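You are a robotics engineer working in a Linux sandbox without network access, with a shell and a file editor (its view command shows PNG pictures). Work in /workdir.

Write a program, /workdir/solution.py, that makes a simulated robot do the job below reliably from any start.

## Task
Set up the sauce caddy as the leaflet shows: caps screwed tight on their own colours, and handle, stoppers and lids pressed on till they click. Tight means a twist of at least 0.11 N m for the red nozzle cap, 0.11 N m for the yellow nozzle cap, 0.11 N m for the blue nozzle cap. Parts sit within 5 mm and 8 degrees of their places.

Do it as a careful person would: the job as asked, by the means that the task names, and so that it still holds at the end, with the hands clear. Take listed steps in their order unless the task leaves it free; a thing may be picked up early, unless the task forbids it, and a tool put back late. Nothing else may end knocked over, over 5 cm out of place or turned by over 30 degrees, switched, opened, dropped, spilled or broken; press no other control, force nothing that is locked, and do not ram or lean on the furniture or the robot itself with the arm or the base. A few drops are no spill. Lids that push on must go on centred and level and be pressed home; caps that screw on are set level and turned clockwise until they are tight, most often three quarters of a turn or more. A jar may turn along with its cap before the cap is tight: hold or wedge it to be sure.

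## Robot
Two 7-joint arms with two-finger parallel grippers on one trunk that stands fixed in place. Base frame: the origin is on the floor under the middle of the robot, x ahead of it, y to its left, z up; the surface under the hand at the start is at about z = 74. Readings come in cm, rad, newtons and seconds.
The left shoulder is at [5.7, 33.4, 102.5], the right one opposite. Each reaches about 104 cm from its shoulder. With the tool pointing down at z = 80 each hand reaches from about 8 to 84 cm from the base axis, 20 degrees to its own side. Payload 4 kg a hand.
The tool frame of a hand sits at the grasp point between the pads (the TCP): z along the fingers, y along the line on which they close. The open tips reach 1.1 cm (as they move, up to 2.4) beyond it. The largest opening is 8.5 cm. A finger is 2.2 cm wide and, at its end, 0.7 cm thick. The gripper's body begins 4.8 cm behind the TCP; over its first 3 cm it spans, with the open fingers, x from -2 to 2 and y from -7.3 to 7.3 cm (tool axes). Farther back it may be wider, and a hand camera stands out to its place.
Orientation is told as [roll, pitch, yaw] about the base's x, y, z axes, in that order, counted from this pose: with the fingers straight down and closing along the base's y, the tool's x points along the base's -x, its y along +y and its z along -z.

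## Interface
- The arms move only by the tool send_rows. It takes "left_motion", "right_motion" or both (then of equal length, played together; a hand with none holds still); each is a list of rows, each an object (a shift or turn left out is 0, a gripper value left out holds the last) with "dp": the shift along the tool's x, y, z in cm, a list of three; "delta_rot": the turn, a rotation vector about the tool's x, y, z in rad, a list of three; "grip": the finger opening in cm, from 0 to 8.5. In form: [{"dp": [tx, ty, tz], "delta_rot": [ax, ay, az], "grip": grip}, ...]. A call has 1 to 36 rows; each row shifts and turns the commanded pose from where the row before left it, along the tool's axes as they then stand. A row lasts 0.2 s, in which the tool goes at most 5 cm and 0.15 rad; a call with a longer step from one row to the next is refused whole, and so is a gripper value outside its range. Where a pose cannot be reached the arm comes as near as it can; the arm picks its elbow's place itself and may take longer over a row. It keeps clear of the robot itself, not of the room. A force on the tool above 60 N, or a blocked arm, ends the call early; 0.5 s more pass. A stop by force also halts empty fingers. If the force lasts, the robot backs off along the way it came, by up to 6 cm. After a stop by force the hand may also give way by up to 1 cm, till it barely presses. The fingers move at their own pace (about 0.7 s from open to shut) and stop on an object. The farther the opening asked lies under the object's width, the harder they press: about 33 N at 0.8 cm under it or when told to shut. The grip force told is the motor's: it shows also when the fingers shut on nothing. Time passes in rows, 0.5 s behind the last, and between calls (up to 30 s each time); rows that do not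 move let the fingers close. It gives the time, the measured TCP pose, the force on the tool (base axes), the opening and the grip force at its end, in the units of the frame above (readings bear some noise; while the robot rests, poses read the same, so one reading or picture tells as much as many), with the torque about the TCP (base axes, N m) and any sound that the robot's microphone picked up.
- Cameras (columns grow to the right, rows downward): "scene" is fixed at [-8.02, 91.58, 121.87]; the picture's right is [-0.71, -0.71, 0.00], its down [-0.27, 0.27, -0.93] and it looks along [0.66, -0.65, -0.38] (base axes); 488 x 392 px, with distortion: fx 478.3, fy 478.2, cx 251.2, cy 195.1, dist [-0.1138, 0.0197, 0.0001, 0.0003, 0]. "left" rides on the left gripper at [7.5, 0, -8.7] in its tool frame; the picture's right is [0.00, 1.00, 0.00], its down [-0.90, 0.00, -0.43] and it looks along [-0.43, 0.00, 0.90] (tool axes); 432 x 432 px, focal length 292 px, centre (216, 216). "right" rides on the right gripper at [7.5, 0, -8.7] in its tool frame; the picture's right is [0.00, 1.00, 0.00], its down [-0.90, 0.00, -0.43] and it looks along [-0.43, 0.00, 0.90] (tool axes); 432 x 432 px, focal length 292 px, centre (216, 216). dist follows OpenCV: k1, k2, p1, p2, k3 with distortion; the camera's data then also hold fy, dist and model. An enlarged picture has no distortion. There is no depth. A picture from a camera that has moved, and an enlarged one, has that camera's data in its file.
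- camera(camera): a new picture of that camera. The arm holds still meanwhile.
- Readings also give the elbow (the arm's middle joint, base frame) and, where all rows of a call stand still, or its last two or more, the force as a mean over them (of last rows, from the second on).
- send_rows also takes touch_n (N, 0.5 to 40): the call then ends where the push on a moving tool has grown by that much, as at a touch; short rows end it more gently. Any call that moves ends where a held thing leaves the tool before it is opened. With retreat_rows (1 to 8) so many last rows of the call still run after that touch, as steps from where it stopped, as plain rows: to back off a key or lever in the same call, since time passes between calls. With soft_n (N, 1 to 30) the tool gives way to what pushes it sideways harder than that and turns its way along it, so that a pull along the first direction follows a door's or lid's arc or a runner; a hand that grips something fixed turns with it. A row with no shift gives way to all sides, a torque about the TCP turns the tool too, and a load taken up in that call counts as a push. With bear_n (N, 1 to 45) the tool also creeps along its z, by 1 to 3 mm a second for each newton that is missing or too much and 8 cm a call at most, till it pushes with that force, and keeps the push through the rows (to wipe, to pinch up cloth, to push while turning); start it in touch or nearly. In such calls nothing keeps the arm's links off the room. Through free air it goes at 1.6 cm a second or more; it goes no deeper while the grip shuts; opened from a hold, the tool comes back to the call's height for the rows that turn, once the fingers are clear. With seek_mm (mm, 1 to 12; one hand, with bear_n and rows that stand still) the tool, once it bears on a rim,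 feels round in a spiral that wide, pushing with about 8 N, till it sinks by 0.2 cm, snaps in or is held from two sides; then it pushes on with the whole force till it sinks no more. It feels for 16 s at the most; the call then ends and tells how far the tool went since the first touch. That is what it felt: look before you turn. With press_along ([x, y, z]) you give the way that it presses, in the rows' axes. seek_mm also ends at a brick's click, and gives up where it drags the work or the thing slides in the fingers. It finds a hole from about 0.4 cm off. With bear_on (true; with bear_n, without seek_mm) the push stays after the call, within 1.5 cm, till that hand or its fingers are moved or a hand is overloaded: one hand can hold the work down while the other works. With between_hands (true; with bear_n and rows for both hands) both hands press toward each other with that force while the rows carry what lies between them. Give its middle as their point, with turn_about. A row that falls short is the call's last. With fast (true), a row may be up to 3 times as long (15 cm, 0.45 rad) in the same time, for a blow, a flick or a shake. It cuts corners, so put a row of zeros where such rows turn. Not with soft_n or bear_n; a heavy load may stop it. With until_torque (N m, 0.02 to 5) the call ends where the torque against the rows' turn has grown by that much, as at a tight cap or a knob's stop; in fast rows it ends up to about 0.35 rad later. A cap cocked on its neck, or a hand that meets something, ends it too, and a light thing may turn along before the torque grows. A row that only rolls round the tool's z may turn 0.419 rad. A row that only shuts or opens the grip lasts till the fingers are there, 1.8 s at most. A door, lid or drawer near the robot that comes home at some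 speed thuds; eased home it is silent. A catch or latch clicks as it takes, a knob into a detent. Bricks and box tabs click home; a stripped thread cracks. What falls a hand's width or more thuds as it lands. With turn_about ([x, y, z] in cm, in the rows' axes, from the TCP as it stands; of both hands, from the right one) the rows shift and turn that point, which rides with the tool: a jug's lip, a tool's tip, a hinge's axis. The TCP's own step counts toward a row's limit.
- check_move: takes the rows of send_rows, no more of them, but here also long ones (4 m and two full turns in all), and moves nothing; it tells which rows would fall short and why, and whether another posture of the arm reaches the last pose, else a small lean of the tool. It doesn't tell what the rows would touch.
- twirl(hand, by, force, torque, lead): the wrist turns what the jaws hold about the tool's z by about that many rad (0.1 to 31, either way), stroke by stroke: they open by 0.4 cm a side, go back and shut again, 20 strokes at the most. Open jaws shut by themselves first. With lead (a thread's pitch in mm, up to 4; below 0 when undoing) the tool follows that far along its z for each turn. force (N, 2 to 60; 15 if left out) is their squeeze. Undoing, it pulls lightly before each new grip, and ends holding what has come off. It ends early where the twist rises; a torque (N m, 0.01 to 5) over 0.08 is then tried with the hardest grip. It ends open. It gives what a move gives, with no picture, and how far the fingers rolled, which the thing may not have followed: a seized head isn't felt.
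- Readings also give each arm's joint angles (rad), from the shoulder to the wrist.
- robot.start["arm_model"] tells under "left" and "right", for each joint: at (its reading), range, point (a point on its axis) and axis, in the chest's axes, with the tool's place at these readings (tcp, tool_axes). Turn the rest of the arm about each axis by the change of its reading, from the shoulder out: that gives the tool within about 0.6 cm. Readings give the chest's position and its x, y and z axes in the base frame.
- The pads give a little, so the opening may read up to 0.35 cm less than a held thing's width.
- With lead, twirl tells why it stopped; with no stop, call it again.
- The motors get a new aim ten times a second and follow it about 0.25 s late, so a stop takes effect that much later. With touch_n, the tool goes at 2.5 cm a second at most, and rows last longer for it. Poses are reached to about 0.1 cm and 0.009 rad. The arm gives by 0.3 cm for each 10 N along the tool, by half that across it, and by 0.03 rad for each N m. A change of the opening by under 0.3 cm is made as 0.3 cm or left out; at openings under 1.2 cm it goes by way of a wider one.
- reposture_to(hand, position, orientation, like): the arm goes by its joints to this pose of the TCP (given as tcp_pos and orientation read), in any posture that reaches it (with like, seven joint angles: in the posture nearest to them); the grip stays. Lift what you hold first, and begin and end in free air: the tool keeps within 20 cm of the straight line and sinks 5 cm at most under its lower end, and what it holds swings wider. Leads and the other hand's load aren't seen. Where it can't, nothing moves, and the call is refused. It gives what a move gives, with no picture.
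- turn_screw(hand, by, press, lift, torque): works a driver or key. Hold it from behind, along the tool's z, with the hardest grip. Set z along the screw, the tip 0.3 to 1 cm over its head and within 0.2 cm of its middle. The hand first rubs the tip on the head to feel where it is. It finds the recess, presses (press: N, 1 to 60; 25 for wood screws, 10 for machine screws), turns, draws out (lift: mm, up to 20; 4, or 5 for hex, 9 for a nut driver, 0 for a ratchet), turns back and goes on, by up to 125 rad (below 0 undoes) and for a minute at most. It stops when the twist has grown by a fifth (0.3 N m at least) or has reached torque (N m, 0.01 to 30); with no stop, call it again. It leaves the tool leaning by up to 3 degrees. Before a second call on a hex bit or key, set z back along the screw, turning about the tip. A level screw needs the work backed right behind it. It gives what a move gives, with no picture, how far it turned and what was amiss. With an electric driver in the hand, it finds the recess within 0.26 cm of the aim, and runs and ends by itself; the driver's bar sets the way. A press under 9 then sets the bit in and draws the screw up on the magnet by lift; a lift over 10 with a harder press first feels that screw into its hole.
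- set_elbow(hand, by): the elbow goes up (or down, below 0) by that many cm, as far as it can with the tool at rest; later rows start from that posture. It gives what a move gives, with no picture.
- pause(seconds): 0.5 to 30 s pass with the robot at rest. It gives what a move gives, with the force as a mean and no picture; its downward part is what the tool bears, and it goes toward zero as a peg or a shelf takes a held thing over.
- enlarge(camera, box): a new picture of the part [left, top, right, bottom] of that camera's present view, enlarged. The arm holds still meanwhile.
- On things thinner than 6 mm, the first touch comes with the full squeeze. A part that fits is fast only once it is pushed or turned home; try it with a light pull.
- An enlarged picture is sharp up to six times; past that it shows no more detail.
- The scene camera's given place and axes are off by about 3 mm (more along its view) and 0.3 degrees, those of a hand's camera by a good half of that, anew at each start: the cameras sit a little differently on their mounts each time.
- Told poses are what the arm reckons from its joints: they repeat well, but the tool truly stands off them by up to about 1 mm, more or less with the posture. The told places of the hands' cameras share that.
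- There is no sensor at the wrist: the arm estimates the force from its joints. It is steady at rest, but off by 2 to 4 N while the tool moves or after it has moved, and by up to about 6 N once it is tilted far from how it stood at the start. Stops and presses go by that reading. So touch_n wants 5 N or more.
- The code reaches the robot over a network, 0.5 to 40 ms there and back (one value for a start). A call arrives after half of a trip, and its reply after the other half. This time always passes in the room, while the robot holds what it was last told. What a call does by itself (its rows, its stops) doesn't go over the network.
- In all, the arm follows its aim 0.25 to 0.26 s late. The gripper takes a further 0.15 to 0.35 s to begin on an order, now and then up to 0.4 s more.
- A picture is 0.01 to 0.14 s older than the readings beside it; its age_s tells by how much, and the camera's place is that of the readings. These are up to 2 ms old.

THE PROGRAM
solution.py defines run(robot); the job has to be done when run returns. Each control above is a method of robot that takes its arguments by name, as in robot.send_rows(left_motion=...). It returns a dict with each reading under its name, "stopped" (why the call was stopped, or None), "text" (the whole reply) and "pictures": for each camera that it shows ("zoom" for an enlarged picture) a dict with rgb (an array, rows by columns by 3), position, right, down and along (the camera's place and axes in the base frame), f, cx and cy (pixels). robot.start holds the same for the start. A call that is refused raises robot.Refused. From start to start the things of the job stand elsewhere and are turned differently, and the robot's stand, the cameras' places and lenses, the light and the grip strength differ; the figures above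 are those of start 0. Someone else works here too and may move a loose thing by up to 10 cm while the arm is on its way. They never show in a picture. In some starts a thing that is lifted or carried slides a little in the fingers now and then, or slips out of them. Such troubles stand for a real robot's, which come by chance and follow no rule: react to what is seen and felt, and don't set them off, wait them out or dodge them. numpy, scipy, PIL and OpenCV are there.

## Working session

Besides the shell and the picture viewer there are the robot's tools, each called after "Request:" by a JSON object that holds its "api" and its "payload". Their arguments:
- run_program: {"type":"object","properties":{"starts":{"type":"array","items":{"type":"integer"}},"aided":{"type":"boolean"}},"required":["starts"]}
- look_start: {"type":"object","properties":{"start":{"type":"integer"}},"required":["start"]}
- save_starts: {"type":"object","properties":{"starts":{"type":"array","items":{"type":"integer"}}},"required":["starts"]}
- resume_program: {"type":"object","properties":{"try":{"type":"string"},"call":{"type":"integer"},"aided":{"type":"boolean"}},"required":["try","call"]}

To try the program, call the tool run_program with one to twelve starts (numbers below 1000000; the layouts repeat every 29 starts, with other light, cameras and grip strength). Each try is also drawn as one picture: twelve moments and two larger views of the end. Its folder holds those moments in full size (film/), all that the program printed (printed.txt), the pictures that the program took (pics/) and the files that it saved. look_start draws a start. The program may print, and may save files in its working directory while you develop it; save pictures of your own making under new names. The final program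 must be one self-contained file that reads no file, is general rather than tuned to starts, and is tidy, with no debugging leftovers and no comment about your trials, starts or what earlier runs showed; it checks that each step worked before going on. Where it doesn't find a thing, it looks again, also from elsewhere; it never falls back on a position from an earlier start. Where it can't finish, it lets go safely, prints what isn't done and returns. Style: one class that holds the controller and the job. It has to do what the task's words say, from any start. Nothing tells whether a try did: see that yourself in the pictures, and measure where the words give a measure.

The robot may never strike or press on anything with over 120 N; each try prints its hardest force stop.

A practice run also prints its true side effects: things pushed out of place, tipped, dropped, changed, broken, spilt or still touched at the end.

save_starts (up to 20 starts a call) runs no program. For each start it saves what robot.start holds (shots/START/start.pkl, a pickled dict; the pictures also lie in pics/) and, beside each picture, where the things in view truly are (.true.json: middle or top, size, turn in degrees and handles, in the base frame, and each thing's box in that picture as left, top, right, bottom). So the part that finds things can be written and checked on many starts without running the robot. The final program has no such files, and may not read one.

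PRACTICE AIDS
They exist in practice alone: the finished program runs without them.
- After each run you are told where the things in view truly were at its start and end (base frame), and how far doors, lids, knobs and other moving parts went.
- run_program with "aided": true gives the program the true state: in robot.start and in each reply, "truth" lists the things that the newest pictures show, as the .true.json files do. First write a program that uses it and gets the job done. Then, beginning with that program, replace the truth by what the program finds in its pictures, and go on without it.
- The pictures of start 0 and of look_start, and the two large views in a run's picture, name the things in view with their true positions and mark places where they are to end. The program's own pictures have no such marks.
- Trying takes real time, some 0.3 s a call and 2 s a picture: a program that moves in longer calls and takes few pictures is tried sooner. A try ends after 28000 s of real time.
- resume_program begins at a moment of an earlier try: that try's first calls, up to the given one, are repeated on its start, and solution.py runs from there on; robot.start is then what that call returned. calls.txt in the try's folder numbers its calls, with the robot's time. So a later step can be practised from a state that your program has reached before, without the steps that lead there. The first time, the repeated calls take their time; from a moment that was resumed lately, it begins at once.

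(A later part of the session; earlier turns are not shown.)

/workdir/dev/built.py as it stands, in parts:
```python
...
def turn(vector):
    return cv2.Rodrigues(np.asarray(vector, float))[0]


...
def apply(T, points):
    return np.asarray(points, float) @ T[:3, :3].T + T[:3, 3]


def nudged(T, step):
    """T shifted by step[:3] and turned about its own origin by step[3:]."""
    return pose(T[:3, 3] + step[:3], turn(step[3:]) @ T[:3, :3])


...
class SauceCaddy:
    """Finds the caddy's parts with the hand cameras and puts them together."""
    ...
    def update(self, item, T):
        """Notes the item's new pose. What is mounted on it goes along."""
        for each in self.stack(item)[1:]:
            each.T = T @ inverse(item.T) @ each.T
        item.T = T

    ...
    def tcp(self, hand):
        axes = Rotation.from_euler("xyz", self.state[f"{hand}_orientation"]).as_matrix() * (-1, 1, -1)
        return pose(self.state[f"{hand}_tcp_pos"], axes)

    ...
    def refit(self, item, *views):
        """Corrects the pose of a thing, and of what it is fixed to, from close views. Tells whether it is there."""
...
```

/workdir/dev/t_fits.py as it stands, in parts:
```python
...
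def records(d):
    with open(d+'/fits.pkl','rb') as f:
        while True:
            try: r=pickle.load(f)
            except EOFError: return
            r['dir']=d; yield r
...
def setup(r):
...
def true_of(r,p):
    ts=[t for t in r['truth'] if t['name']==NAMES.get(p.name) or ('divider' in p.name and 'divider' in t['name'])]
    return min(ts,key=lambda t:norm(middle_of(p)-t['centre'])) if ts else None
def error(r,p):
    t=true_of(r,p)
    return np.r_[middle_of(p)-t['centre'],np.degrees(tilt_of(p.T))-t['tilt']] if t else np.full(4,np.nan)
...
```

View /tmp/p.png

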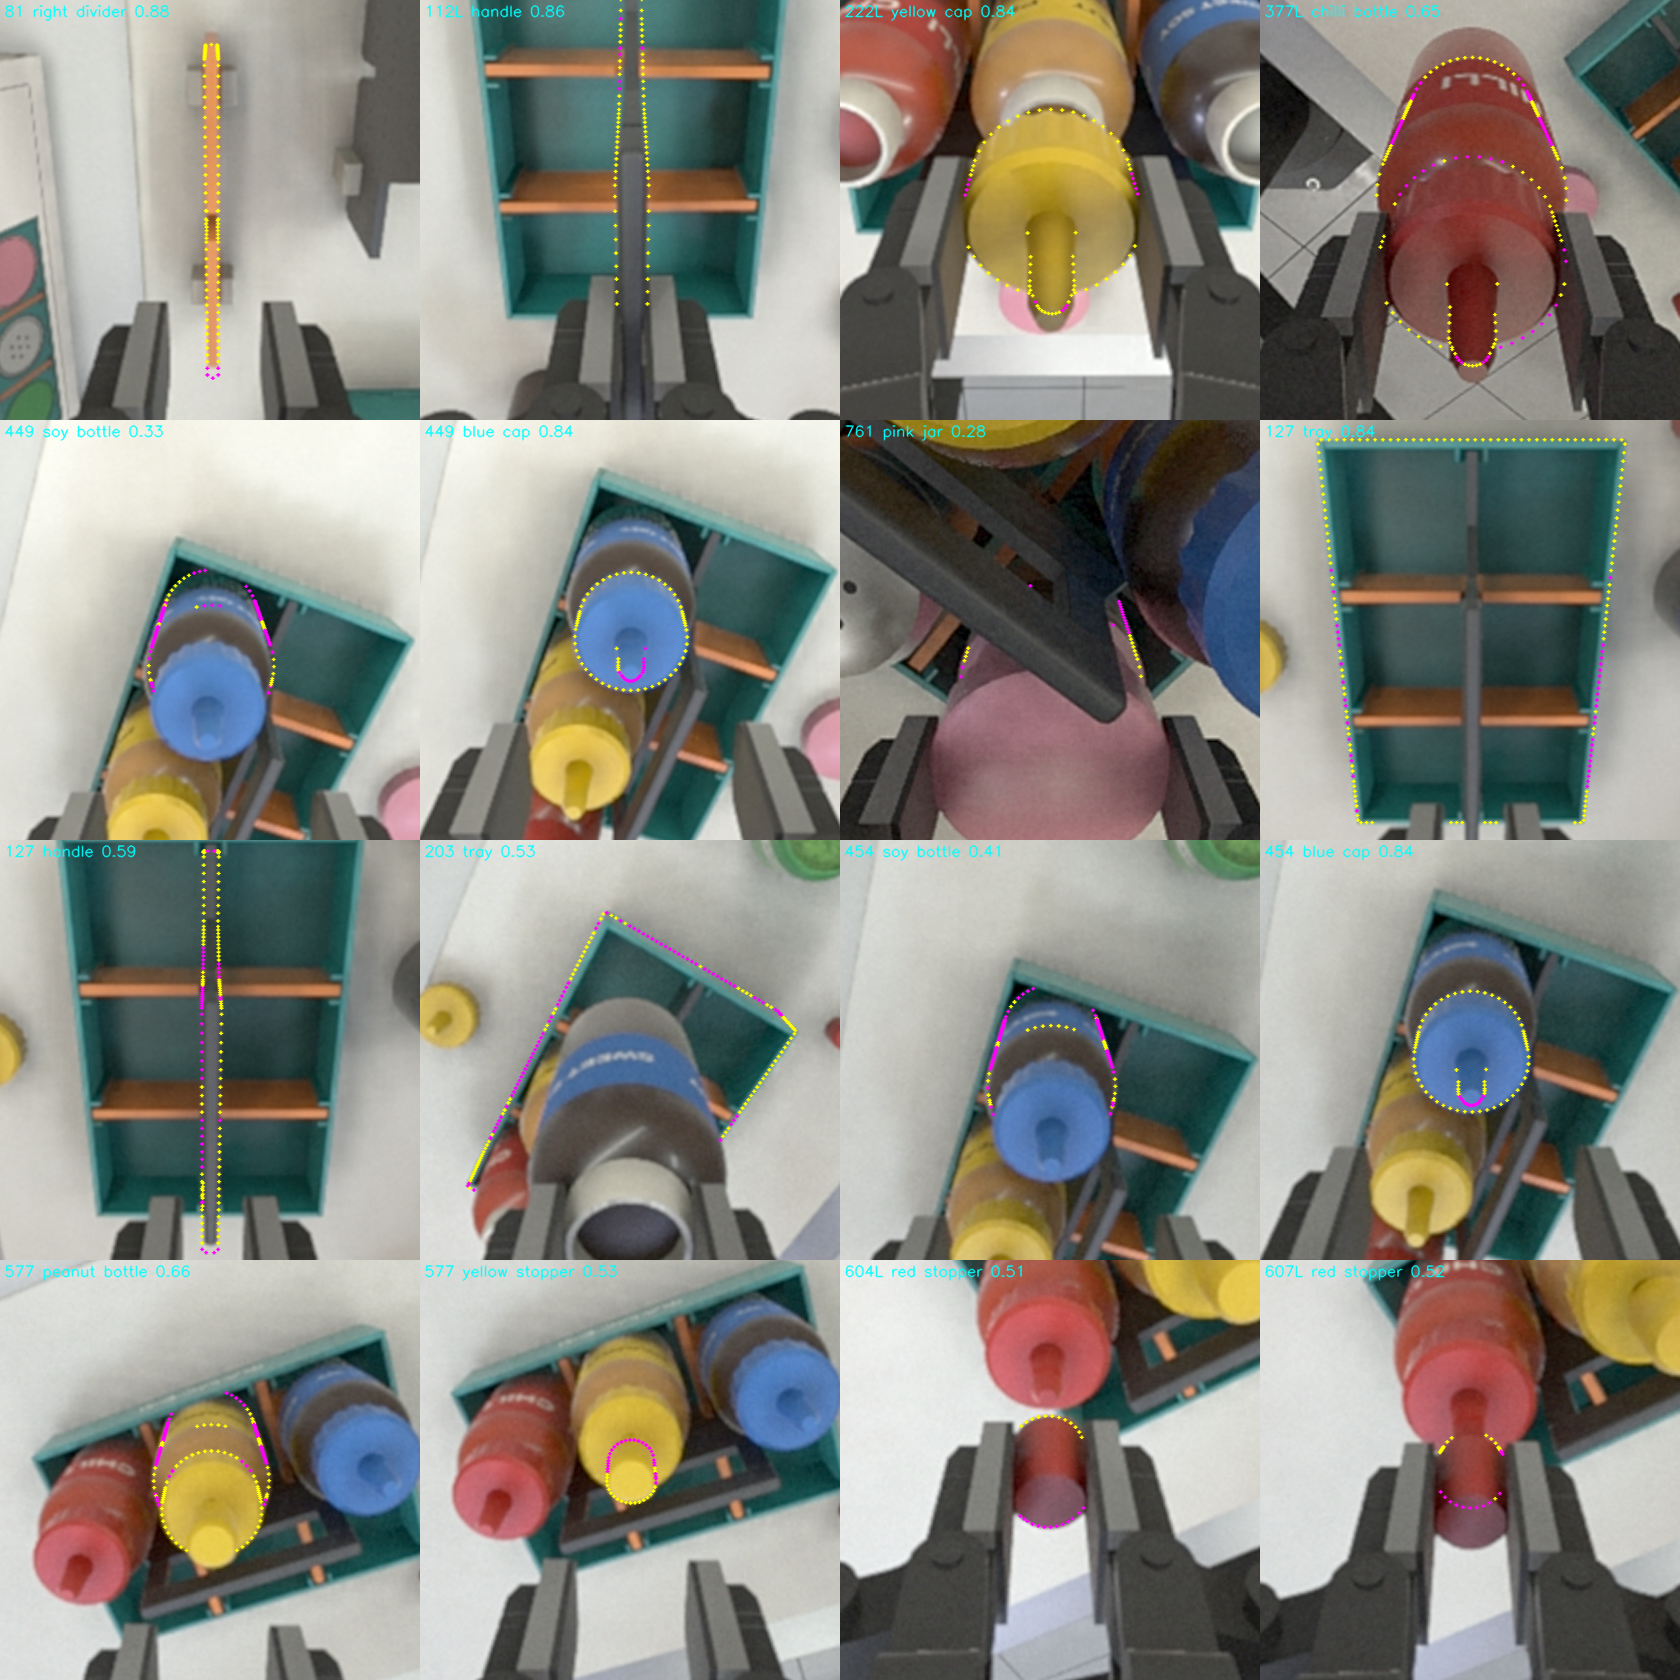

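```bash
cd /workdir/dev && cat > t_tune.py <<'EOF'
"""unmoved / slid / gone statistics for refit"""
from t_fits import *
import built
def fits(c,p,v):
    hand=next((h for h,l in c.held.items() if l and l.part is p),None); got={}
    bf=SauceCaddy.fit; L=[]
    def fit(self,*a,**k): T=bf(self,*a,**k); L.append(T); return T
    SauceCaddy.fit=fit; T0=p.T.copy(); ok=c.refit(p,v); SauceCaddy.fit=bf
    return ok,L
def trial(r,mode,rng):
    c,v,p=setup(r); hand=next((h for h,l in c.held.items() if l and l.part is p),None); ref=p.T.copy()
    if hand: ref=c.tcp(hand)@c.held[hand].grasped
    if mode=='slid':
        if hand:
            l=c.held[hand]; s=rng.choice([-1,1],3)*rng.uniform(.5,1,3)*(0.4,0.4,0.15)*np.eye(3)[rng.integers(3)]; l.grasped=nudged(np.eye(4),np.r_[s[0],0,s[1],0,s[2],0])@l.grasped
        else: c.update(p,nudged(p.T,np.r_[turn(Z*rng.uniform(0,7))@X*rng.uniform(.4,1.3),0,0,0]))
    if mode=='gone':
        if hand: return None
        c.update(p,nudged(p.T,np.r_[turn(Z*rng.uniform(0,7))@X*rng.uniform(3,6),0,0,0]))
    ok=c.refit(p,v); t=true_of(r,p); foot=lambda T:apply(T,[(0,0,0),p.shape.middle*2])
    e=norm((foot(p.T)-foot(ref))[:,:2],axis=1).max() if t is None else max(norm(error(r,p)[:2]),abs(error(r,p)[3])*np.pi/180*p.shape.middle[2])
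    return p.name.split()[-1]+('H' if hand else 'S' if p.T[2,3]>75 else ''),ok,e
def evaluate(R,verbose=False):
    for mode in('same','slid','gone'):
        rng=np.random.default_rng(0); res=[(r,trial(r,mode,rng)) for r in R]; res=[(r,x) for r,x in res if x]
        lost=[x[0] for r,x in res if not x[1]]; wrong=[x[0] for r,x in res if x[1] and x[2]>.3]; cnt=lambda L:' '.join(f'{k}:{L.count(k)}' for k in sorted(set(L)))
        e=np.array([x[2] for r,x in res if x[1] and x[2]<=.3])
        print(mode,len(res),'rms %.3f'%np.sqrt((e**2).mean()),'| wrong',len(wrong),cnt(wrong),'| lost',len(lost),cnt(lost) if mode!='gone' else '')
        if verbose and mode=='same': print([(r['dir'][-9:],r['call'],x[0],x[1],round(x[2],2)) for r,x in res if not x[1] or x[2]>.3])
def load(dirs): return [r for d in dirs for r in records(d) if not(r['kind']=='refit' and any(l and l['part']==r['arg'] for l in r['held'].values()))]
if __name__=='__main__': evaluate(load(sys.argv[1:]),True)
EOF
time OMP_NUM_THREADS=1 python3 -W ignore t_tune.py ../runs/015_start2 ../runs/015_start4
```

```text
same 328 rms 0.098 | wrong 9 bottleH:1 divider:1 handleH:1 handleS:1 stopperH:1 stopperS:2 tray:2 | lost 5 bottleS:1 jarS:4
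[('15_start2', 81, 'divider', np.True_, np.float64(0.43)), ('15_start2', 112, 'handleH', np.True_, np.float64(0.43)), ('15_start2', 377, 'bottleH', np.True_, np.float64(0.78)), ('15_start2', 449, 'bottleS', np.False_, np.float64(0.19)), ('15_start2', 730, 'jarS', np.False_, np.float64(0.04)), ('15_start2', 761, 'jarS', np.False_, np.float64(0.16)), ('15_start2', 767, 'jarS', np.False_, np.float64(0.11)), ('15_start4', 127, 'handleS', np.True_, np.float64(0.34)), ('15_start4', 531, 'tray', np.True_, np.float64(0.53)), ('15_start4', 554, 'tray', np.True_, np.float64(0.31)), ('15_start4', 577, 'stopperS', np.True_, np.float64(0.3)), ('15_start4', 607, 'stopperH', np.True_, np.float64(0.49)), ('15_start4', 648, 'stopperS', np.True_, np.float64(0.33)), ('15_start4', 757, 'jarS', np.False_, np.float64(0.05))]
slid 328 rms 0.112 | wrong 32 bottleH:11 bottleS:3 divider:3 handleH:4 shakerH:1 shakerS:2 stopperS:2 tray:6 | lost 12 bottleH:1 bottleS:4 jarS:5 stopperH:1 stopperS:1
gone 224 rms nan | wrong 18 bottleS:2 divider:1 dividerS:2 jarS:2 lidS:1 tray:10 | lost 206 
real	0m55.155s
user	0m54.678s
sys	0m0.195s
```

```bash
cd /workdir/dev && wc -l *.py && cat opt.json
```

```text
   156 arm.py
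     7 build.py
  1605 built.py
   433 core.py
    75 dv.py
     4 ed.py
  1605 good_015.py
    44 head.py
   293 job.py
   107 kin.py
    10 layouts.py
    40 lib0.py
    22 lib1.py
    81 parts.py
    11 pic.py
   188 plan.py
    23 rep.py
   303 see.py
    10 sheet.py
    44 survey0.py
    49 t_fits.py
    18 t_leaf.py
    21 t_plan.py
    29 t_seek.py
    25 t_survey.py
    31 t_tune.py
     6 tail.py
   108 trace_tools.py
    23 vis0.py
  5371 total
{"draw":1,"setbacks":2}
```

```bash
cd /workdir/dev && cat core.py parts.py
```

```text
from functools import lru_cache
from itertools import product
from types import SimpleNamespace as Record

import cv2
import numpy as np
from numpy.linalg import inv as inverse, norm
from scipy.spatial import ConvexHull
from scipy.spatial.transform import Rotation

X, Y, Z = np.eye(3)
TABLE, BOARD, FLOOR = 74.0, 74.8, 0.4
ROW, PITCH = 3.05, 5.9
BOARD_SIZE = 15.5, 42
WORK_AREA = (-20, -58), (36, 60)
SIDE, OTHER = {"left": 1, "right": -1}, {"left": "right", "right": "left"}
UPPER_ARM, FOREARM, WRIST, REACH = 42.08, 31.43, 31.0, 72.8
CRUISE, STANDOFF, HUB = 92.5, 8.0, np.array([42, 22, 111.0])
STATIONS = np.array([(6, 10, 0.25), (-6, 38, 0.25), (-2, 42, 1.6), (-5, 20, 1.6), (-7, 12, 3.2), (8, 36, 2.9)])
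SIDE_HOLDS = [(4.96, 3.6, 1.2), (4.96, 3.6, 0.6)]
LEAD, CAP_HOME, TIGHT = 0.33, 10.62, 0.2
TILTS = [0] + [sign * tilt for tilt in (0.17, 0.35, 0.55, 0.8, 1.05, 1.3, np.pi / 2, 1.8, 2.05) for sign in (1, -1)]


# ---------------------------------------------------------------- poses

def unit(v):
    return v / np.maximum(norm(v, axis=-1, keepdims=True), 1e-9)


def turn(vector):
    return cv2.Rodrigues(np.asarray(vector, float))[0]


def turn_vector(matrix):
    return Rotation.from_matrix(matrix).as_rotvec()


def pose(position=(0, 0, 0), axes=np.eye(3)):
    T = np.eye(4)
    T[:3, :3], T[:3, 3] = axes, position
    return T


def apply(T, points):
    return np.asarray(points, float) @ T[:3, :3].T + T[:3, 3]


def nudged(T, step):
    """T shifted by step[:3] and turned about its own origin by step[3:]."""
    return pose(T[:3, 3] + step[:3], turn(step[3:]) @ T[:3, :3])


def offset(T, origin):
    """The step that nudges origin to T."""
    return np.r_[T[:3, 3] - origin[:3, 3], turn_vector(T[:3, :3] @ origin[:3, :3].T)]


def raised(T, by):
    return pose(T[:3, 3] + Z * by, T[:3, :3])


def upright(position, yaw=0.0):
    return pose(position, turn(Z * yaw))


def downward(position, yaw):
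    """The pose of a hand that points straight down."""
    return pose(position, turn(Z * yaw) * (-1, 1, -1))


def angle(a, b, about):
    return np.arctan2(np.cross(a, b) @ about, a @ b)


def swing(a, b):
    """The rotation vector that takes the direction a to the direction b."""
    about = unit(np.cross(a, b) + 1e-7 * np.roll(a, 1) * (1, -1, 1))
    return about * angle(a, b, about)


def steps(poses, length, arc):
    """The path through the poses in steps of at most this length and this arc."""
    path = [poses[0]]
    for a, b in zip(poses, poses[1:]):
        step = offset(b, a)
        count = int(max(norm(step[:3]) / length, norm(step[3:]) / arc)) + 1
        path += [nudged(a, step * (i + 1) / count) for i in range(count)]
    return path


def rows(path):
    moves = [inverse(a) @ b for a, b in zip(path, path[1:])]
    return [{"dp": move[:3, 3].tolist(), "delta_rot": turn_vector(move[:3, :3]).tolist()} for move in moves]


# ---------------------------------------------------------------- shapes

def box(x, y, z):
    return np.array([(a, b, c) for a in x for b in y for c in z], float)


def ring(radius, z, count=20):
    angle = np.arange(count) * 2 * np.pi / count
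    return np.c_[radius * np.cos(angle), radius * np.sin(angle), np.full(count, z)]


def cloud(pieces, spacing):
    """Points about this far apart all over the surfaces of convex pieces."""
    points = []
    for piece in pieces:
        for triangle in piece[ConvexHull(piece).simplices]:
            sides = norm(triangle - np.roll(triangle, 1, 0), axis=1)
            apex, a, b = np.roll(triangle, -sides.argmin() - 1, 0)
            down, across = (np.linspace(0, 1, int(1.5 * side / spacing) + 2) for side in (sides.max(), sides.min()))
            points.append((apex + down[:, None, None] * (a - apex + across[:, None] * (b - a))).reshape(-1, 3))
    points = np.vstack([*pieces, *points])
    return points[np.unique((points / spacing).round(), axis=0, return_index=True)[1]]


def solid(pieces):
    """A union of convex pieces, each given by its corners."""
    planes = [np.unique(ConvexHull(p).equations.round(5), axis=0) for p in pieces]
    corners = np.vstack(pieces)
    middle = (corners.min(0) + corners.max(0)) / 2
    return Record(planes=np.vstack(planes), starts=np.cumsum([0] + [len(p) for p in planes[:-1]]), pieces=pieces,
                  corners=corners, middle=middle, bound=norm(corners - middle, axis=1).max(), profile=None)


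def lathe(profile, breaks=()):
    """A round shape. Each entry (radius, height, colour) also colours the surface up to the next entry."""
    rz = np.array([p[:2] for p in profile], float)
    cuts = [0, *breaks, len(rz) - 1]
    shape = solid([np.vstack([ring(r, z) for r, z in rz[a:b + 1]]) for a, b in zip(cuts, cuts[1:])])
    shape.profile, shape.colours = rz, np.array([p[2] for p in profile[:-1]])
    shape.along = unit(np.diff(rz, axis=0))
    return shape


def plate(loops, thickness, colour, pieces):
    """A flat shape whose anticlockwise outline (and clockwise holes) lie in its y-z plane."""
    shape, edges = solid(pieces), []
    for loop in loops:
        points = np.c_[np.zeros(len(loop)), loop]
        for before, a, b in zip(np.roll(points, 1, 0), points, np.roll(points, -1, 0)):
            rim, rim_before = unit(np.cross(b - a, X)), unit(np.cross(a - before, X))
            half = X * thickness / 2
            edges += [(a + half, b + half, rim, X), (a - half, b - half, rim, -X)]
            if np.cross(a - before, b - a)[0] > 0:
                edges.append((a - half, a + half, rim, rim_before))
    samples = []
    for a, b, first, second in edges:
        count = int(norm(b - a) / 0.3 + 0.5)
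        samples += [(a + (b - a) * (i + 0.5) / count, unit(b - a), first, second) for i in range(count)]
    shape.edges, shape.colours = np.array(samples).transpose(1, 0, 2), np.array([colour])
    return shape


def mirrored(half):
    return half + [(-y, z) for y, z in half[::-1]]


def distance(shape, T, points):
    """A lower bound of each point's signed distance from the shape."""
    local = apply(inverse(T), points)
    height = local @ shape.planes[:, :3].T + shape.planes[:, 3]
    return np.maximum.reduceat(height, shape.starts, axis=1).min(1)


def blocked(shape, T, points, eye, grow=0.0):
    """Which of the points the shape, grown by a margin, hides from the eye."""
    back = inverse(T)
    local, source = apply(back, points), apply(back, eye)
    rays = unit(source - local)
    hidden = np.zeros(len(local), bool)
    near = norm(np.cross(shape.middle - local, rays), axis=1) < shape.bound + grow
    if near.any():
        height = local[near] @ shape.planes[:, :3].T + shape.planes[:, 3] - grow
        slope = (source - local[near]) @ shape.planes[:, :3].T
        at = -height / np.where(np.abs(slope) < 1e-9, 1e-9, slope)
        enter = np.maximum.reduceat(np.where(slope < 0, at, 0), shape.starts, axis=1)
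        leave = np.minimum.reduceat(np.where(slope >= 0, at, 1), shape.starts, axis=1)
        hidden[near] = (np.maximum(enter, 0) < np.minimum(leave, 1)).any(1)
    return hidden


def outline(shape, T, eye):
    """Points on the shape's contours and colour borders: places, tangents, outward ways and inner colours."""
    e = apply(inverse(T), eye)
    if shape.profile is None:
        points, tangents, first, second = shape.edges
        keep = (((e - points) * first).sum(1) > 0) != (((e - points) * second).sum(1) > 0)
        found = [(points[keep], tangents[keep], (first + second)[keep], np.repeat(shape.colours, keep.sum()))]
    else:
        found, rz, along = [], shape.profile, shape.along
        normals = along[:, ::-1] * (1, -1)
        for i in range(1, len(rz) - 1):
            radial = ring(1, 0, int(24 + 12 * rz[i, 0]))
            points, tangents = radial * rz[i, 0] + Z * rz[i, 1], radial[:, [1, 0, 2]] * (-1, 1, 0)
            below, above = (radial * n[0] + Z * n[1] for n in normals[i - 1:i + 1])
            low, high = ((e - points) * below).sum(1) > 0, ((e - points) * above).sum(1) > 0
            if normals[i - 1] @ along[i] < -1e-6:
                keep = low != high
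                found.append((points[keep], tangents[keep], (below + above)[keep], shape.colours[i - low[keep]]))
            if shape.colours[i - 1] != shape.colours[i]:
                side = i if shape.colours[i - 1] == "white" else i - 1
                outward = (radial * along[side, 0] + Z * along[side, 1]) * (-1 if side == i else 1)
                keep = np.minimum((unit(e - points) * below).sum(1), (unit(e - points) * above).sum(1)) > 0.2
                found.append((points[keep], tangents[keep], outward[keep], np.repeat(shape.colours[side], keep.sum())))
        for (a, b, n, colour) in zip(rz, rz[1:], normals, shape.colours):
            cosine = (a[0] - n[1] * (e[2] - a[1]) / n[0]) / max(np.hypot(*e[:2]), 1e-6) if abs(n[0]) > 0.05 else 1
            count = int(norm(b - a) / 0.25 + 0.5)
            if abs(cosine) < 1 and count:
                for angle in np.arctan2(e[1], e[0]) + np.arccos(cosine) * np.array([1, -1]):
                    basis = np.array([[np.cos(angle), np.sin(angle), 0], Z])
                    points = (a + (b - a) * (np.arange(count)[:, None] + 0.5) / count) @ basis
                    found.append((points, np.tile(unit(b - a) @ basis, (count, 1)), np.tile(n @ basis, (count, 1)),
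                                  np.repeat(colour, count)))
    points, tangents, outward, colours = (np.concatenate(column) for column in zip(*found))
    points = apply(T, points)
    keep = ~blocked(shape, T, points + 0.15 * unit(eye - points), eye, -0.03)
    return points[keep], tangents[keep] @ T[:3, :3].T, outward[keep] @ T[:3, :3].T, colours[keep]


def bottle_shape(body, label):
    return lathe([(0, 0, body), (2.21, 0, body), (2.48, 0.28, body), (2.48, 4.7, label), (2.48, 8.74, body),
                  (2.3, 9.79, body), (1.46, 10.55, "white"), (1.46, 11.64, "white"), (1.29, 11.9, "white"),
                  (0, 11.9, "")], [6])


def cap_shape(colour):
    return lathe([(r, z, colour) for r, z in [(0, 0), (1.88, 0), (1.88, 1.64), (1.72, 1.84), (0.52, 1.84), (0.4, 2.6),
                                              (0.39, 3.81), (0.27, 4.2), (0, 4.2)]], [4])


def stopper_shape(colour):
    return lathe([(r, z, colour) for r, z in [(0, 0), (0.82, 0), (0.82, 1.73), (0.64, 2.0), (0, 2.0)]])


def jar_shape(colour):
    return lathe([(0, 0, colour), (2.25, 0, colour), (2.44, 0.22, colour), (2.44, 3.6, "white"), (2.44, 5.2, colour),
                  (2.4, 5.45, colour), (2.18, 5.6, colour), (2.18, 6.62, colour), (2.05, 6.8, colour), (0, 6.8, "")], [6])


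def lid_shape(colour):
    return lathe([(r, z, colour) for r, z in [(0, 0), (2.52, 0), (2.52, 1.46), (1.5, 1.56), (0, 1.6)]])


def tray_shape(w=6.04, l=9.04, h=4.4, wall=0.25):
    pieces = [box((-w, w), (-l, l), (0, FLOOR))]
    for s in (1, -1):
        pieces += [box((s * w, s * (w - wall)), (-l, l), (0, h)), box((-w, w), (s * l, s * (l - wall)), (0, h))]
    return plate([mirrored([(l, 0), (l, h)])], 2 * w, "teal", pieces)


SHAKER = lathe([(r, z, "steel") for r, z in [(0, 0), (2.1, 0), (2.28, 0.2), (2.28, 7.81), (1.93, 8.57), (1.19, 8.8),
                                             (0, 8.8)]])
DIVIDER = plate([mirrored([(5.55, 0), (5.7, 0.3), (5.7, 4), (0.57, 4), (0.37, 3.6), (0.37, 2)])], 0.4, "orange",
                [box((-0.2, 0.2), (-5.7, 5.7), (0, 4))])
HANDLE = plate([mirrored([(2.48, 0), (2.68, 0.35), (2.68, 2.05), (3.22, 2.05), (3.22, 0.35), (3.42, 0), (8.55, 0),
                          (8.7, 0.3), (8.7, 4), (6, 4), (4.6, 8), (4.6, 12.4)]), mirrored([(3.6, 10.9), (3.6, 8)])],
               0.6, "black", [box((-0.3, 0.3), (-8.7, 8.7), (0, 4)), box((-0.3, 0.3), (-4.6, 4.6), (10.9, 12.4)),
                              np.vstack([box((-0.3, 0.3), (-6, 6), (4,)), box((-0.3, 0.3), (-4.6, 4.6), (8,))]),
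                              box((-0.3, 0.3), (3.6, 4.6), (8, 10.9)), box((-0.3, 0.3), (-4.6, -3.6), (8, 10.9))])
CLIPS = [solid([box((-0.8, 0.8), (-y, y), (0, z))]) for y, z in ((4.6, 1.2), (7.1, 1.8))]
STAND = solid([np.vstack([box((-1, 0.5), (-21.5, 21.5), (-0.5, 30.5)), box((12,), (-21.5, 21.5), (5,))])])
NEIGHBOURS = solid([box((-20, 8), (-95, -60), (0, 4.5)), box((8, 45), (-95, -58.5), (0, 12))])


def slab(thickness, width, height, colour):
    return plate([mirrored([(width / 2, 0), (width / 2, height)])], thickness, colour,
                 [box((-thickness / 2, thickness / 2), (-width / 2, width / 2), (0, height))])


def tip_reach(opening):
    """How far the finger tips stand beyond the TCP."""
    return np.sqrt(5.75 ** 2 - (opening / 2 - 0.57) ** 2) - 3.3


@lru_cache(None)
def gripper(opening):
    """The hand in its tool frame: a solid that hides things from its camera, and balls that cover all of it."""
    w, tip = opening / 2, tip_reach(opening)
    knuckle = 6.9 - 0.02 * (opening - 3.8) ** 2
    finger = [box((-1.1, 1.1), (w, w + 0.7), (tip - 3.75, tip)),
              box((-0.75, 0.75), (w + 0.6, w + 1.35), (tip - 4.2, tip - 0.6)),
              np.vstack([box((-1.8, 1.8), (w + 0.2, w + 1.4), (tip - 3.8, tip - 4.8)), box((-2, 2), (0.6, 2.1), (-7.8,))]),
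              np.vstack([box((-1.35, 1.35), (w + 1.2,), (tip - 4.1,)), box((-1.35, 1.35), (w + 3.4,), (tip - 4.7, tip - 5.5)),
                         box((-1.0, 1.0), (3.0, knuckle), (-8.3,)), box((-1.0, 1.0), (knuckle + 0.3,), (tip - 9.6,))])]
    pads, links = (pieces + [p * (1, -1, 1) for p in pieces] for pieces in (finger[:2], finger[2:]))
    links.append(np.vstack([box((-1.6, 1.6), (-2, 2), (-4.8,)), box((-2, 2), (-4.3, 4.3), (-8, -10))]))
    body = [np.vstack([ring(3.8, -9.9), ring(3.8, -14), ring(4.7, -16), ring(4.7, -35)]),
            box((-5.6, -3), (-1.7, 1.7), (-8.2, -12.5)), box((6.8, 9.4), (-1.3, 1.3), (-8.7, -11.3)),
            box((3, 7.8), (-4.5, 4.5), (-13, -16))]
    shape = solid(pads + links)
    shape.whole = solid(pads + links + body)
    shape.balls = np.vstack([np.pad(cloud(pieces, spacing), ((0, 0), (0, 1)), constant_values=radius)
                             for pieces, spacing, radius in ((pads, 0.45, 0), (links, 0.9, 0.15), (body, 1.8, 0.5))])
    return shape


# ---------------------------------------------------------------- pictures

HUES = {"red": (3, 8, 0.42), "orange": (22, 4, 0.42), "tan": (31, 5, 0.35), "yellow": (45, 7, 0.45),
        "green": (118, 26, 0.2), "teal": (183, 16, 0.25), "blue": (219, 10, 0.36), "pink": (345, 11, 0.19)}
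MOUNT = pose((7.5, 0, -8.7), turn(-0.4459 * Y) @ np.c_[Y, -X, Z])


def ramp(value, start, end):
    return np.clip((value - start) / (end - start), 0, 1)


def likeness(pixels, colour):
    """How much each white-balanced pixel looks like the colour, from 0 to 1."""
    hue, saturation, value = np.moveaxis(cv2.cvtColor(pixels, cv2.COLOR_RGB2HSV), -1, 0)
    if colour == "white":
        return ramp(saturation, 0.35, 0.2) * ramp(value, 0.35, 0.5)
    if colour == "steel":
        return ramp(saturation, 0.45, 0.3) * ramp(value, 0.1, 0.2)
    if colour in ("black", "brown"):
        return ramp(value, 0.68, 0.5) * ramp(saturation * value, 0.17, 0.11)
    middle, width, least = HUES[colour]
    away = np.abs((hue - middle + 180) % 360 - 180)
    return ramp(away, width + 5, width - 2) * ramp(saturation, least - 0.08, least + 0.05) * ramp(value, 0.05, 0.1)


def white_of(rgb):
    """The colour of the bright, neutral surfaces in a picture."""
    pixels = rgb[::4, ::4].reshape(-1, 3).astype(float)
    grey = pixels[np.ptp(pixels, axis=1) <= np.maximum(0.25 * pixels.max(1), 1)]
    return np.maximum(np.median(grey[grey.sum(1) >= np.percentile(grey.sum(1), 60)], axis=0), 1)


def project(view, points):
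    local = (np.asarray(points, float) - view.T[:3, 3]) @ view.T[:3, :3]
    return local[..., :2] / np.maximum(local[..., 2:], 1e-3) * view.f + view.centre


def sample(image, at):
    at = at.astype(np.float32)
    return cv2.remap(image, at[..., 0], at[..., 1], cv2.INTER_LINEAR, borderMode=cv2.BORDER_REPLICATE)


def in_sight(view, points, others):
    """Which of the points lie in the picture with neither the fingers nor other things before them."""
    eye, at = view.T[:3, 3], project(view, points)
    keep = ((points - eye) @ view.T[:3, 2] > 2) & (at > 3).all(1) & (at + 4 < view.size).all(1)
    for hand, tool in view.hands:
        keep[keep] = ~blocked(hand, tool, points[keep], eye, 0.08)
    for other, place in others:
        if keep.any():
            keep[keep] = ~blocked(other, place, points[keep] + 0.5 * unit(eye - points[keep]), eye, 0.03)
    return keep


def contrast_of(change):
    return np.sqrt((change ** 2).sum(-1) - 0.2 * change.sum(-1) ** 2)


def likenesses(pixels, colours):
    """The likeness of each row of pixels to its own colour."""
    like = np.zeros(pixels.shape[:2])
    for colour in set(colours):
        like[colours == colour] = likeness(pixels[colours == colour], colour)
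    return like


def trust_in(contrast, inside, outside, colours):
    """How much a step in the picture looks like the border of something of these colours."""
    telling = ~np.isin(colours, ("steel", "white"))[:, None]
    return contrast ** 2 / (contrast ** 2 + 0.07 ** 2) * (0.05 + 0.95 * inside) * (1 - 0.7 * outside * telling)


def rough_match(view, shape, T, shifts, others):
    """How well the shape's outline suits the picture at each of the shifts, and how much of it is in sight."""
    points, tangents, outward, colours = outline(shape, T, view.T[:3, 3])
    keep = in_sight(view, points, others) & (np.arange(len(points)) % (len(points) // 50 + 1) == 0)
    if keep.sum() < 8:
        return np.zeros(len(shifts)), 0
    across = unit(np.cross(points - view.T[:3, 3], tangents))[keep]
    across *= np.sign((across * outward[keep]).sum(1, keepdims=True)) * np.clip(0.08 * shape.bound, 0.25, 0.5)
    inner, outer = (sample(view.image, project(view, (points[keep] + s * across)[:, None] + shifts)) for s in (-1, 1))
    colours = colours[keep]
    trust = trust_in(contrast_of(outer - inner), likenesses(inner, colours), likenesses(outer, colours), colours)
    return trust.sum(0), keep.sum()


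def find_edges(view, shape, T, reach, others):
    """Seeks the shape's visible outline in the picture, up to reach cm from where the pose T puts it.

    Returns the points, the gradients of their shifts (pixels per cm), the shifts seen, each one's weight in a fit,
    how well it confirms the pose and its say in that. Points along one edge share their errors, so they share a say.
    """
    eye = view.T[:3, 3]
    points, tangents, outward, colours = outline(shape, T, eye)
    keep = in_sight(view, points, others)
    points, tangents, outward, colours = (column[keep] for column in (points, tangents, outward, colours))
    local, at = apply(inverse(view.T), points), project(view, points)
    if not len(points):
        return Record(points=points, gradient=points, **dict.fromkeys(("shift", "weight", "confirmed", "say"), np.zeros(0)))
    across = np.cross(points - eye, tangents)
    across *= np.sign((across * outward).sum(1, keepdims=True)) + 1e-9
    across /= np.maximum(norm((across @ view.T[:3, :3])[:, :2], axis=1, keepdims=True), 1e-9)
    normal, scale = (across @ view.T[:3, :3])[:, :2], view.f / local[:, 2]
    span = int(np.clip(reach * np.median(scale), 2.5, 45) + 0.5)
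    ticks = np.arange(-span - 4, span + 5)
    line = at[:, None] + ticks[None, :, None] * normal[:, None]
    side = normal[:, None, ::-1] * (1.2, -1.2)
    strip = (sample(view.image, line - side) + sample(view.image, line) + sample(view.image, line + side)) / 3
    inside = likenesses(strip, colours)

    def shifted(values, by):
        return values[:, 3 + by:values.shape[1] - 3 + by]

    contrast = contrast_of(shifted(strip, 1) - shifted(strip, -1) + 0.5 * (shifted(strip, 2) - shifted(strip, -2)))
    before, after = (shifted(inside, -2) + shifted(inside, -3)) / 2, (shifted(inside, 2) + shifted(inside, 3)) / 2
    trust = trust_in(contrast, before, after, colours)[:, 1:-1]
    low, mid, high = contrast[:, :-2], contrast[:, 1:-1], contrast[:, 2:]
    trust = trust * ((mid >= low) & (mid > high))
    best = (trust * np.exp(-0.8 * (ticks[4:-4] / span) ** 2)).argmax(1)
    low, mid, high, trust = (values[np.arange(len(best)), best] for values in (low, mid, high, trust))
    shift = best - span + np.clip(0.5 * (high - low) / np.maximum(2 * mid - low - high, 1e-6), -0.5, 0.5)
    sector = (np.arctan2(normal[:, 1], normal[:, 0]) * 4 / np.pi).round().astype(int) % 8
    say = np.where(colours == "white", 0.5, 1)
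    say = say / (1 + np.bincount(sector, say)[sector] / 4)
    weight = say * trust / (1 + (shift / np.maximum(0.7, reach * scale / 3)) ** 2) / (1 + (0.05 * scale) ** 2)
    confirmed = ramp(trust, 0.1, 0.3) / (1 + (shift / (0.8 + 0.07 * scale)) ** 4)
    return Record(points=points, gradient=across * scale[:, None], shift=shift, weight=weight, confirmed=confirmed, say=say)


def slopes(edges, frame):
    """How the edges' shifts in the picture grow with a step along and about the frame's axes."""
    return np.c_[edges.gradient @ frame[:3, :3], np.cross(edges.points - frame[:3, 3], edges.gradient) @ frame[:3, :3]]


# ---------------------------------------------------------------- the job's things

def thing(name, shape, holds=(), base=None, seat=(0, 0, 0), yaw=0.0, entry=4.0):
    """Something on the table, at the pose T once it is found.

    Each hold is a width, the lowest height of the pads and how far tilted fingers may pass the middle.
    The seat is the thing's place on its base, and the entry is how deep it goes in there.
    """
    return Record(name=name, shape=shape, skin=cloud(shape.pieces, 0.6), holds=holds, base=base, entry=entry,
                  seat=upright(seat, yaw), T=None, mounted=False, clicked=False, done=False)


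def leaflet_steps(tray):
    """The parts in the leaflet's order. The tray's x points to its back row and its y to the left."""
    sauces = [("peanut", "tan", "yellow", 0), ("chilli", "red", "red", PITCH), ("soy", "brown", "blue", -PITCH)]
    toppings = [("green", PITCH), ("pink", -PITCH)]
    dividers = [thing(f"{side} divider", DIVIDER, [(0.4, 2.1, 0)], tray, (0, y / 2, FLOOR), np.pi / 2)
                for side, y in (("left", PITCH), ("right", -PITCH))]
    handle = thing("handle", HANDLE, [(0.6, 10.5, 0)], tray, (0, 0, FLOOR))
    bottles = [thing(f"{sauce} bottle", bottle_shape(body, colour), [(2.92, 10.7, 0.5), (4.96, 7, 1.2), *SIDE_HOLDS],
                     tray, (ROW, y, FLOOR)) for sauce, body, colour, y in sauces]
    caps = [thing(f"{colour} cap", cap_shape(colour), [(3.78, 0.3, 0.5)], bottle, (0, 0, 11.1), entry=0.9)
            for bottle, (_, _, colour, _) in zip(bottles, sauces)]
    stoppers = [thing(f"{colour} stopper", stopper_shape(colour), [(1.65, 0.3, 0.6), (1.65, -0.3, 0.6)], cap, (0, 0, 2.75), entry=1.5)
                for cap, (_, _, colour, _) in zip(caps, sauces)]
    shaker = thing("shaker", SHAKER, [(4.56, 6.2, 0.6), (4.56, 4.6, 1.4), (4.56, 2, 1.2)], tray, (-ROW, 0, FLOOR))
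    jars = [thing(f"{colour} jar", jar_shape(colour), [(4.88, 4.3, 1.0), (4.36, 5.7, 0.5), (4.88, 3, 1.2), (4.88, 1, 1.2)], tray,
                  (-ROW, y, FLOOR)) for colour, y in toppings]
    lids = [thing(f"{colour} lid", lid_shape(colour), [(5.04, 0.3, 0.5)], jar, (0, 0, 5.7), entry=1.2)
            for jar, (colour, _) in zip(jars, toppings)]
    return Record(dividers=dividers, handle=[handle], bottles=bottles, caps=caps, stoppers=stoppers,
                  shaker=[shaker], jars=jars, lids=lids)


def is_round(item):
    return item.shape.profile is not None


def is_dull(item):
    return item.shape.colours[0] in ("steel", "black", "brown")


def resting(shape, axes, x, y, ground):
    """The pose in which the shape, turned this way, rests on the ground with its middle over x, y."""
    middle = axes @ shape.middle
    return pose((x - middle[0], y - middle[1], ground - (shape.corners @ axes[2]).min()), axes)


def middle_of(item):
    return apply(item.T, item.shape.middle)


def top_of(item):
    """A few points on the item's upper end."""
    points = item.skin[item.skin[:, 2] > item.skin[:, 2].max() - 2.5]
    return points[::len(points) // 40 + 1]


def tilt_of(T):
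    return np.arccos(np.clip(T[2, 2], -1, 1))


def leans(T):
    return abs(np.sin(2 * tilt_of(T))) > 0.1


def is_seat(T):
    """Whether a part at T stands in the caddy rather than on the board or the table."""
    return T[2, 3] > BOARD + FLOOR / 2 and tilt_of(T) < 0.1


def rise_from(part, T):
    """How far straight up the part must go from T to be free."""
    return part.entry + 0.7 if is_seat(T) else 1.0 if is_round(part) else 2.5


def rest_doubt(T, slack):
    """The likely error of a resting thing's pose along and about the base's axes."""
    return (slack, slack, 0.1, 0.05, 0.05, 0.2) if leans(T) else (slack, slack, 0.02, 0.002, 0.002, 0.2)
```

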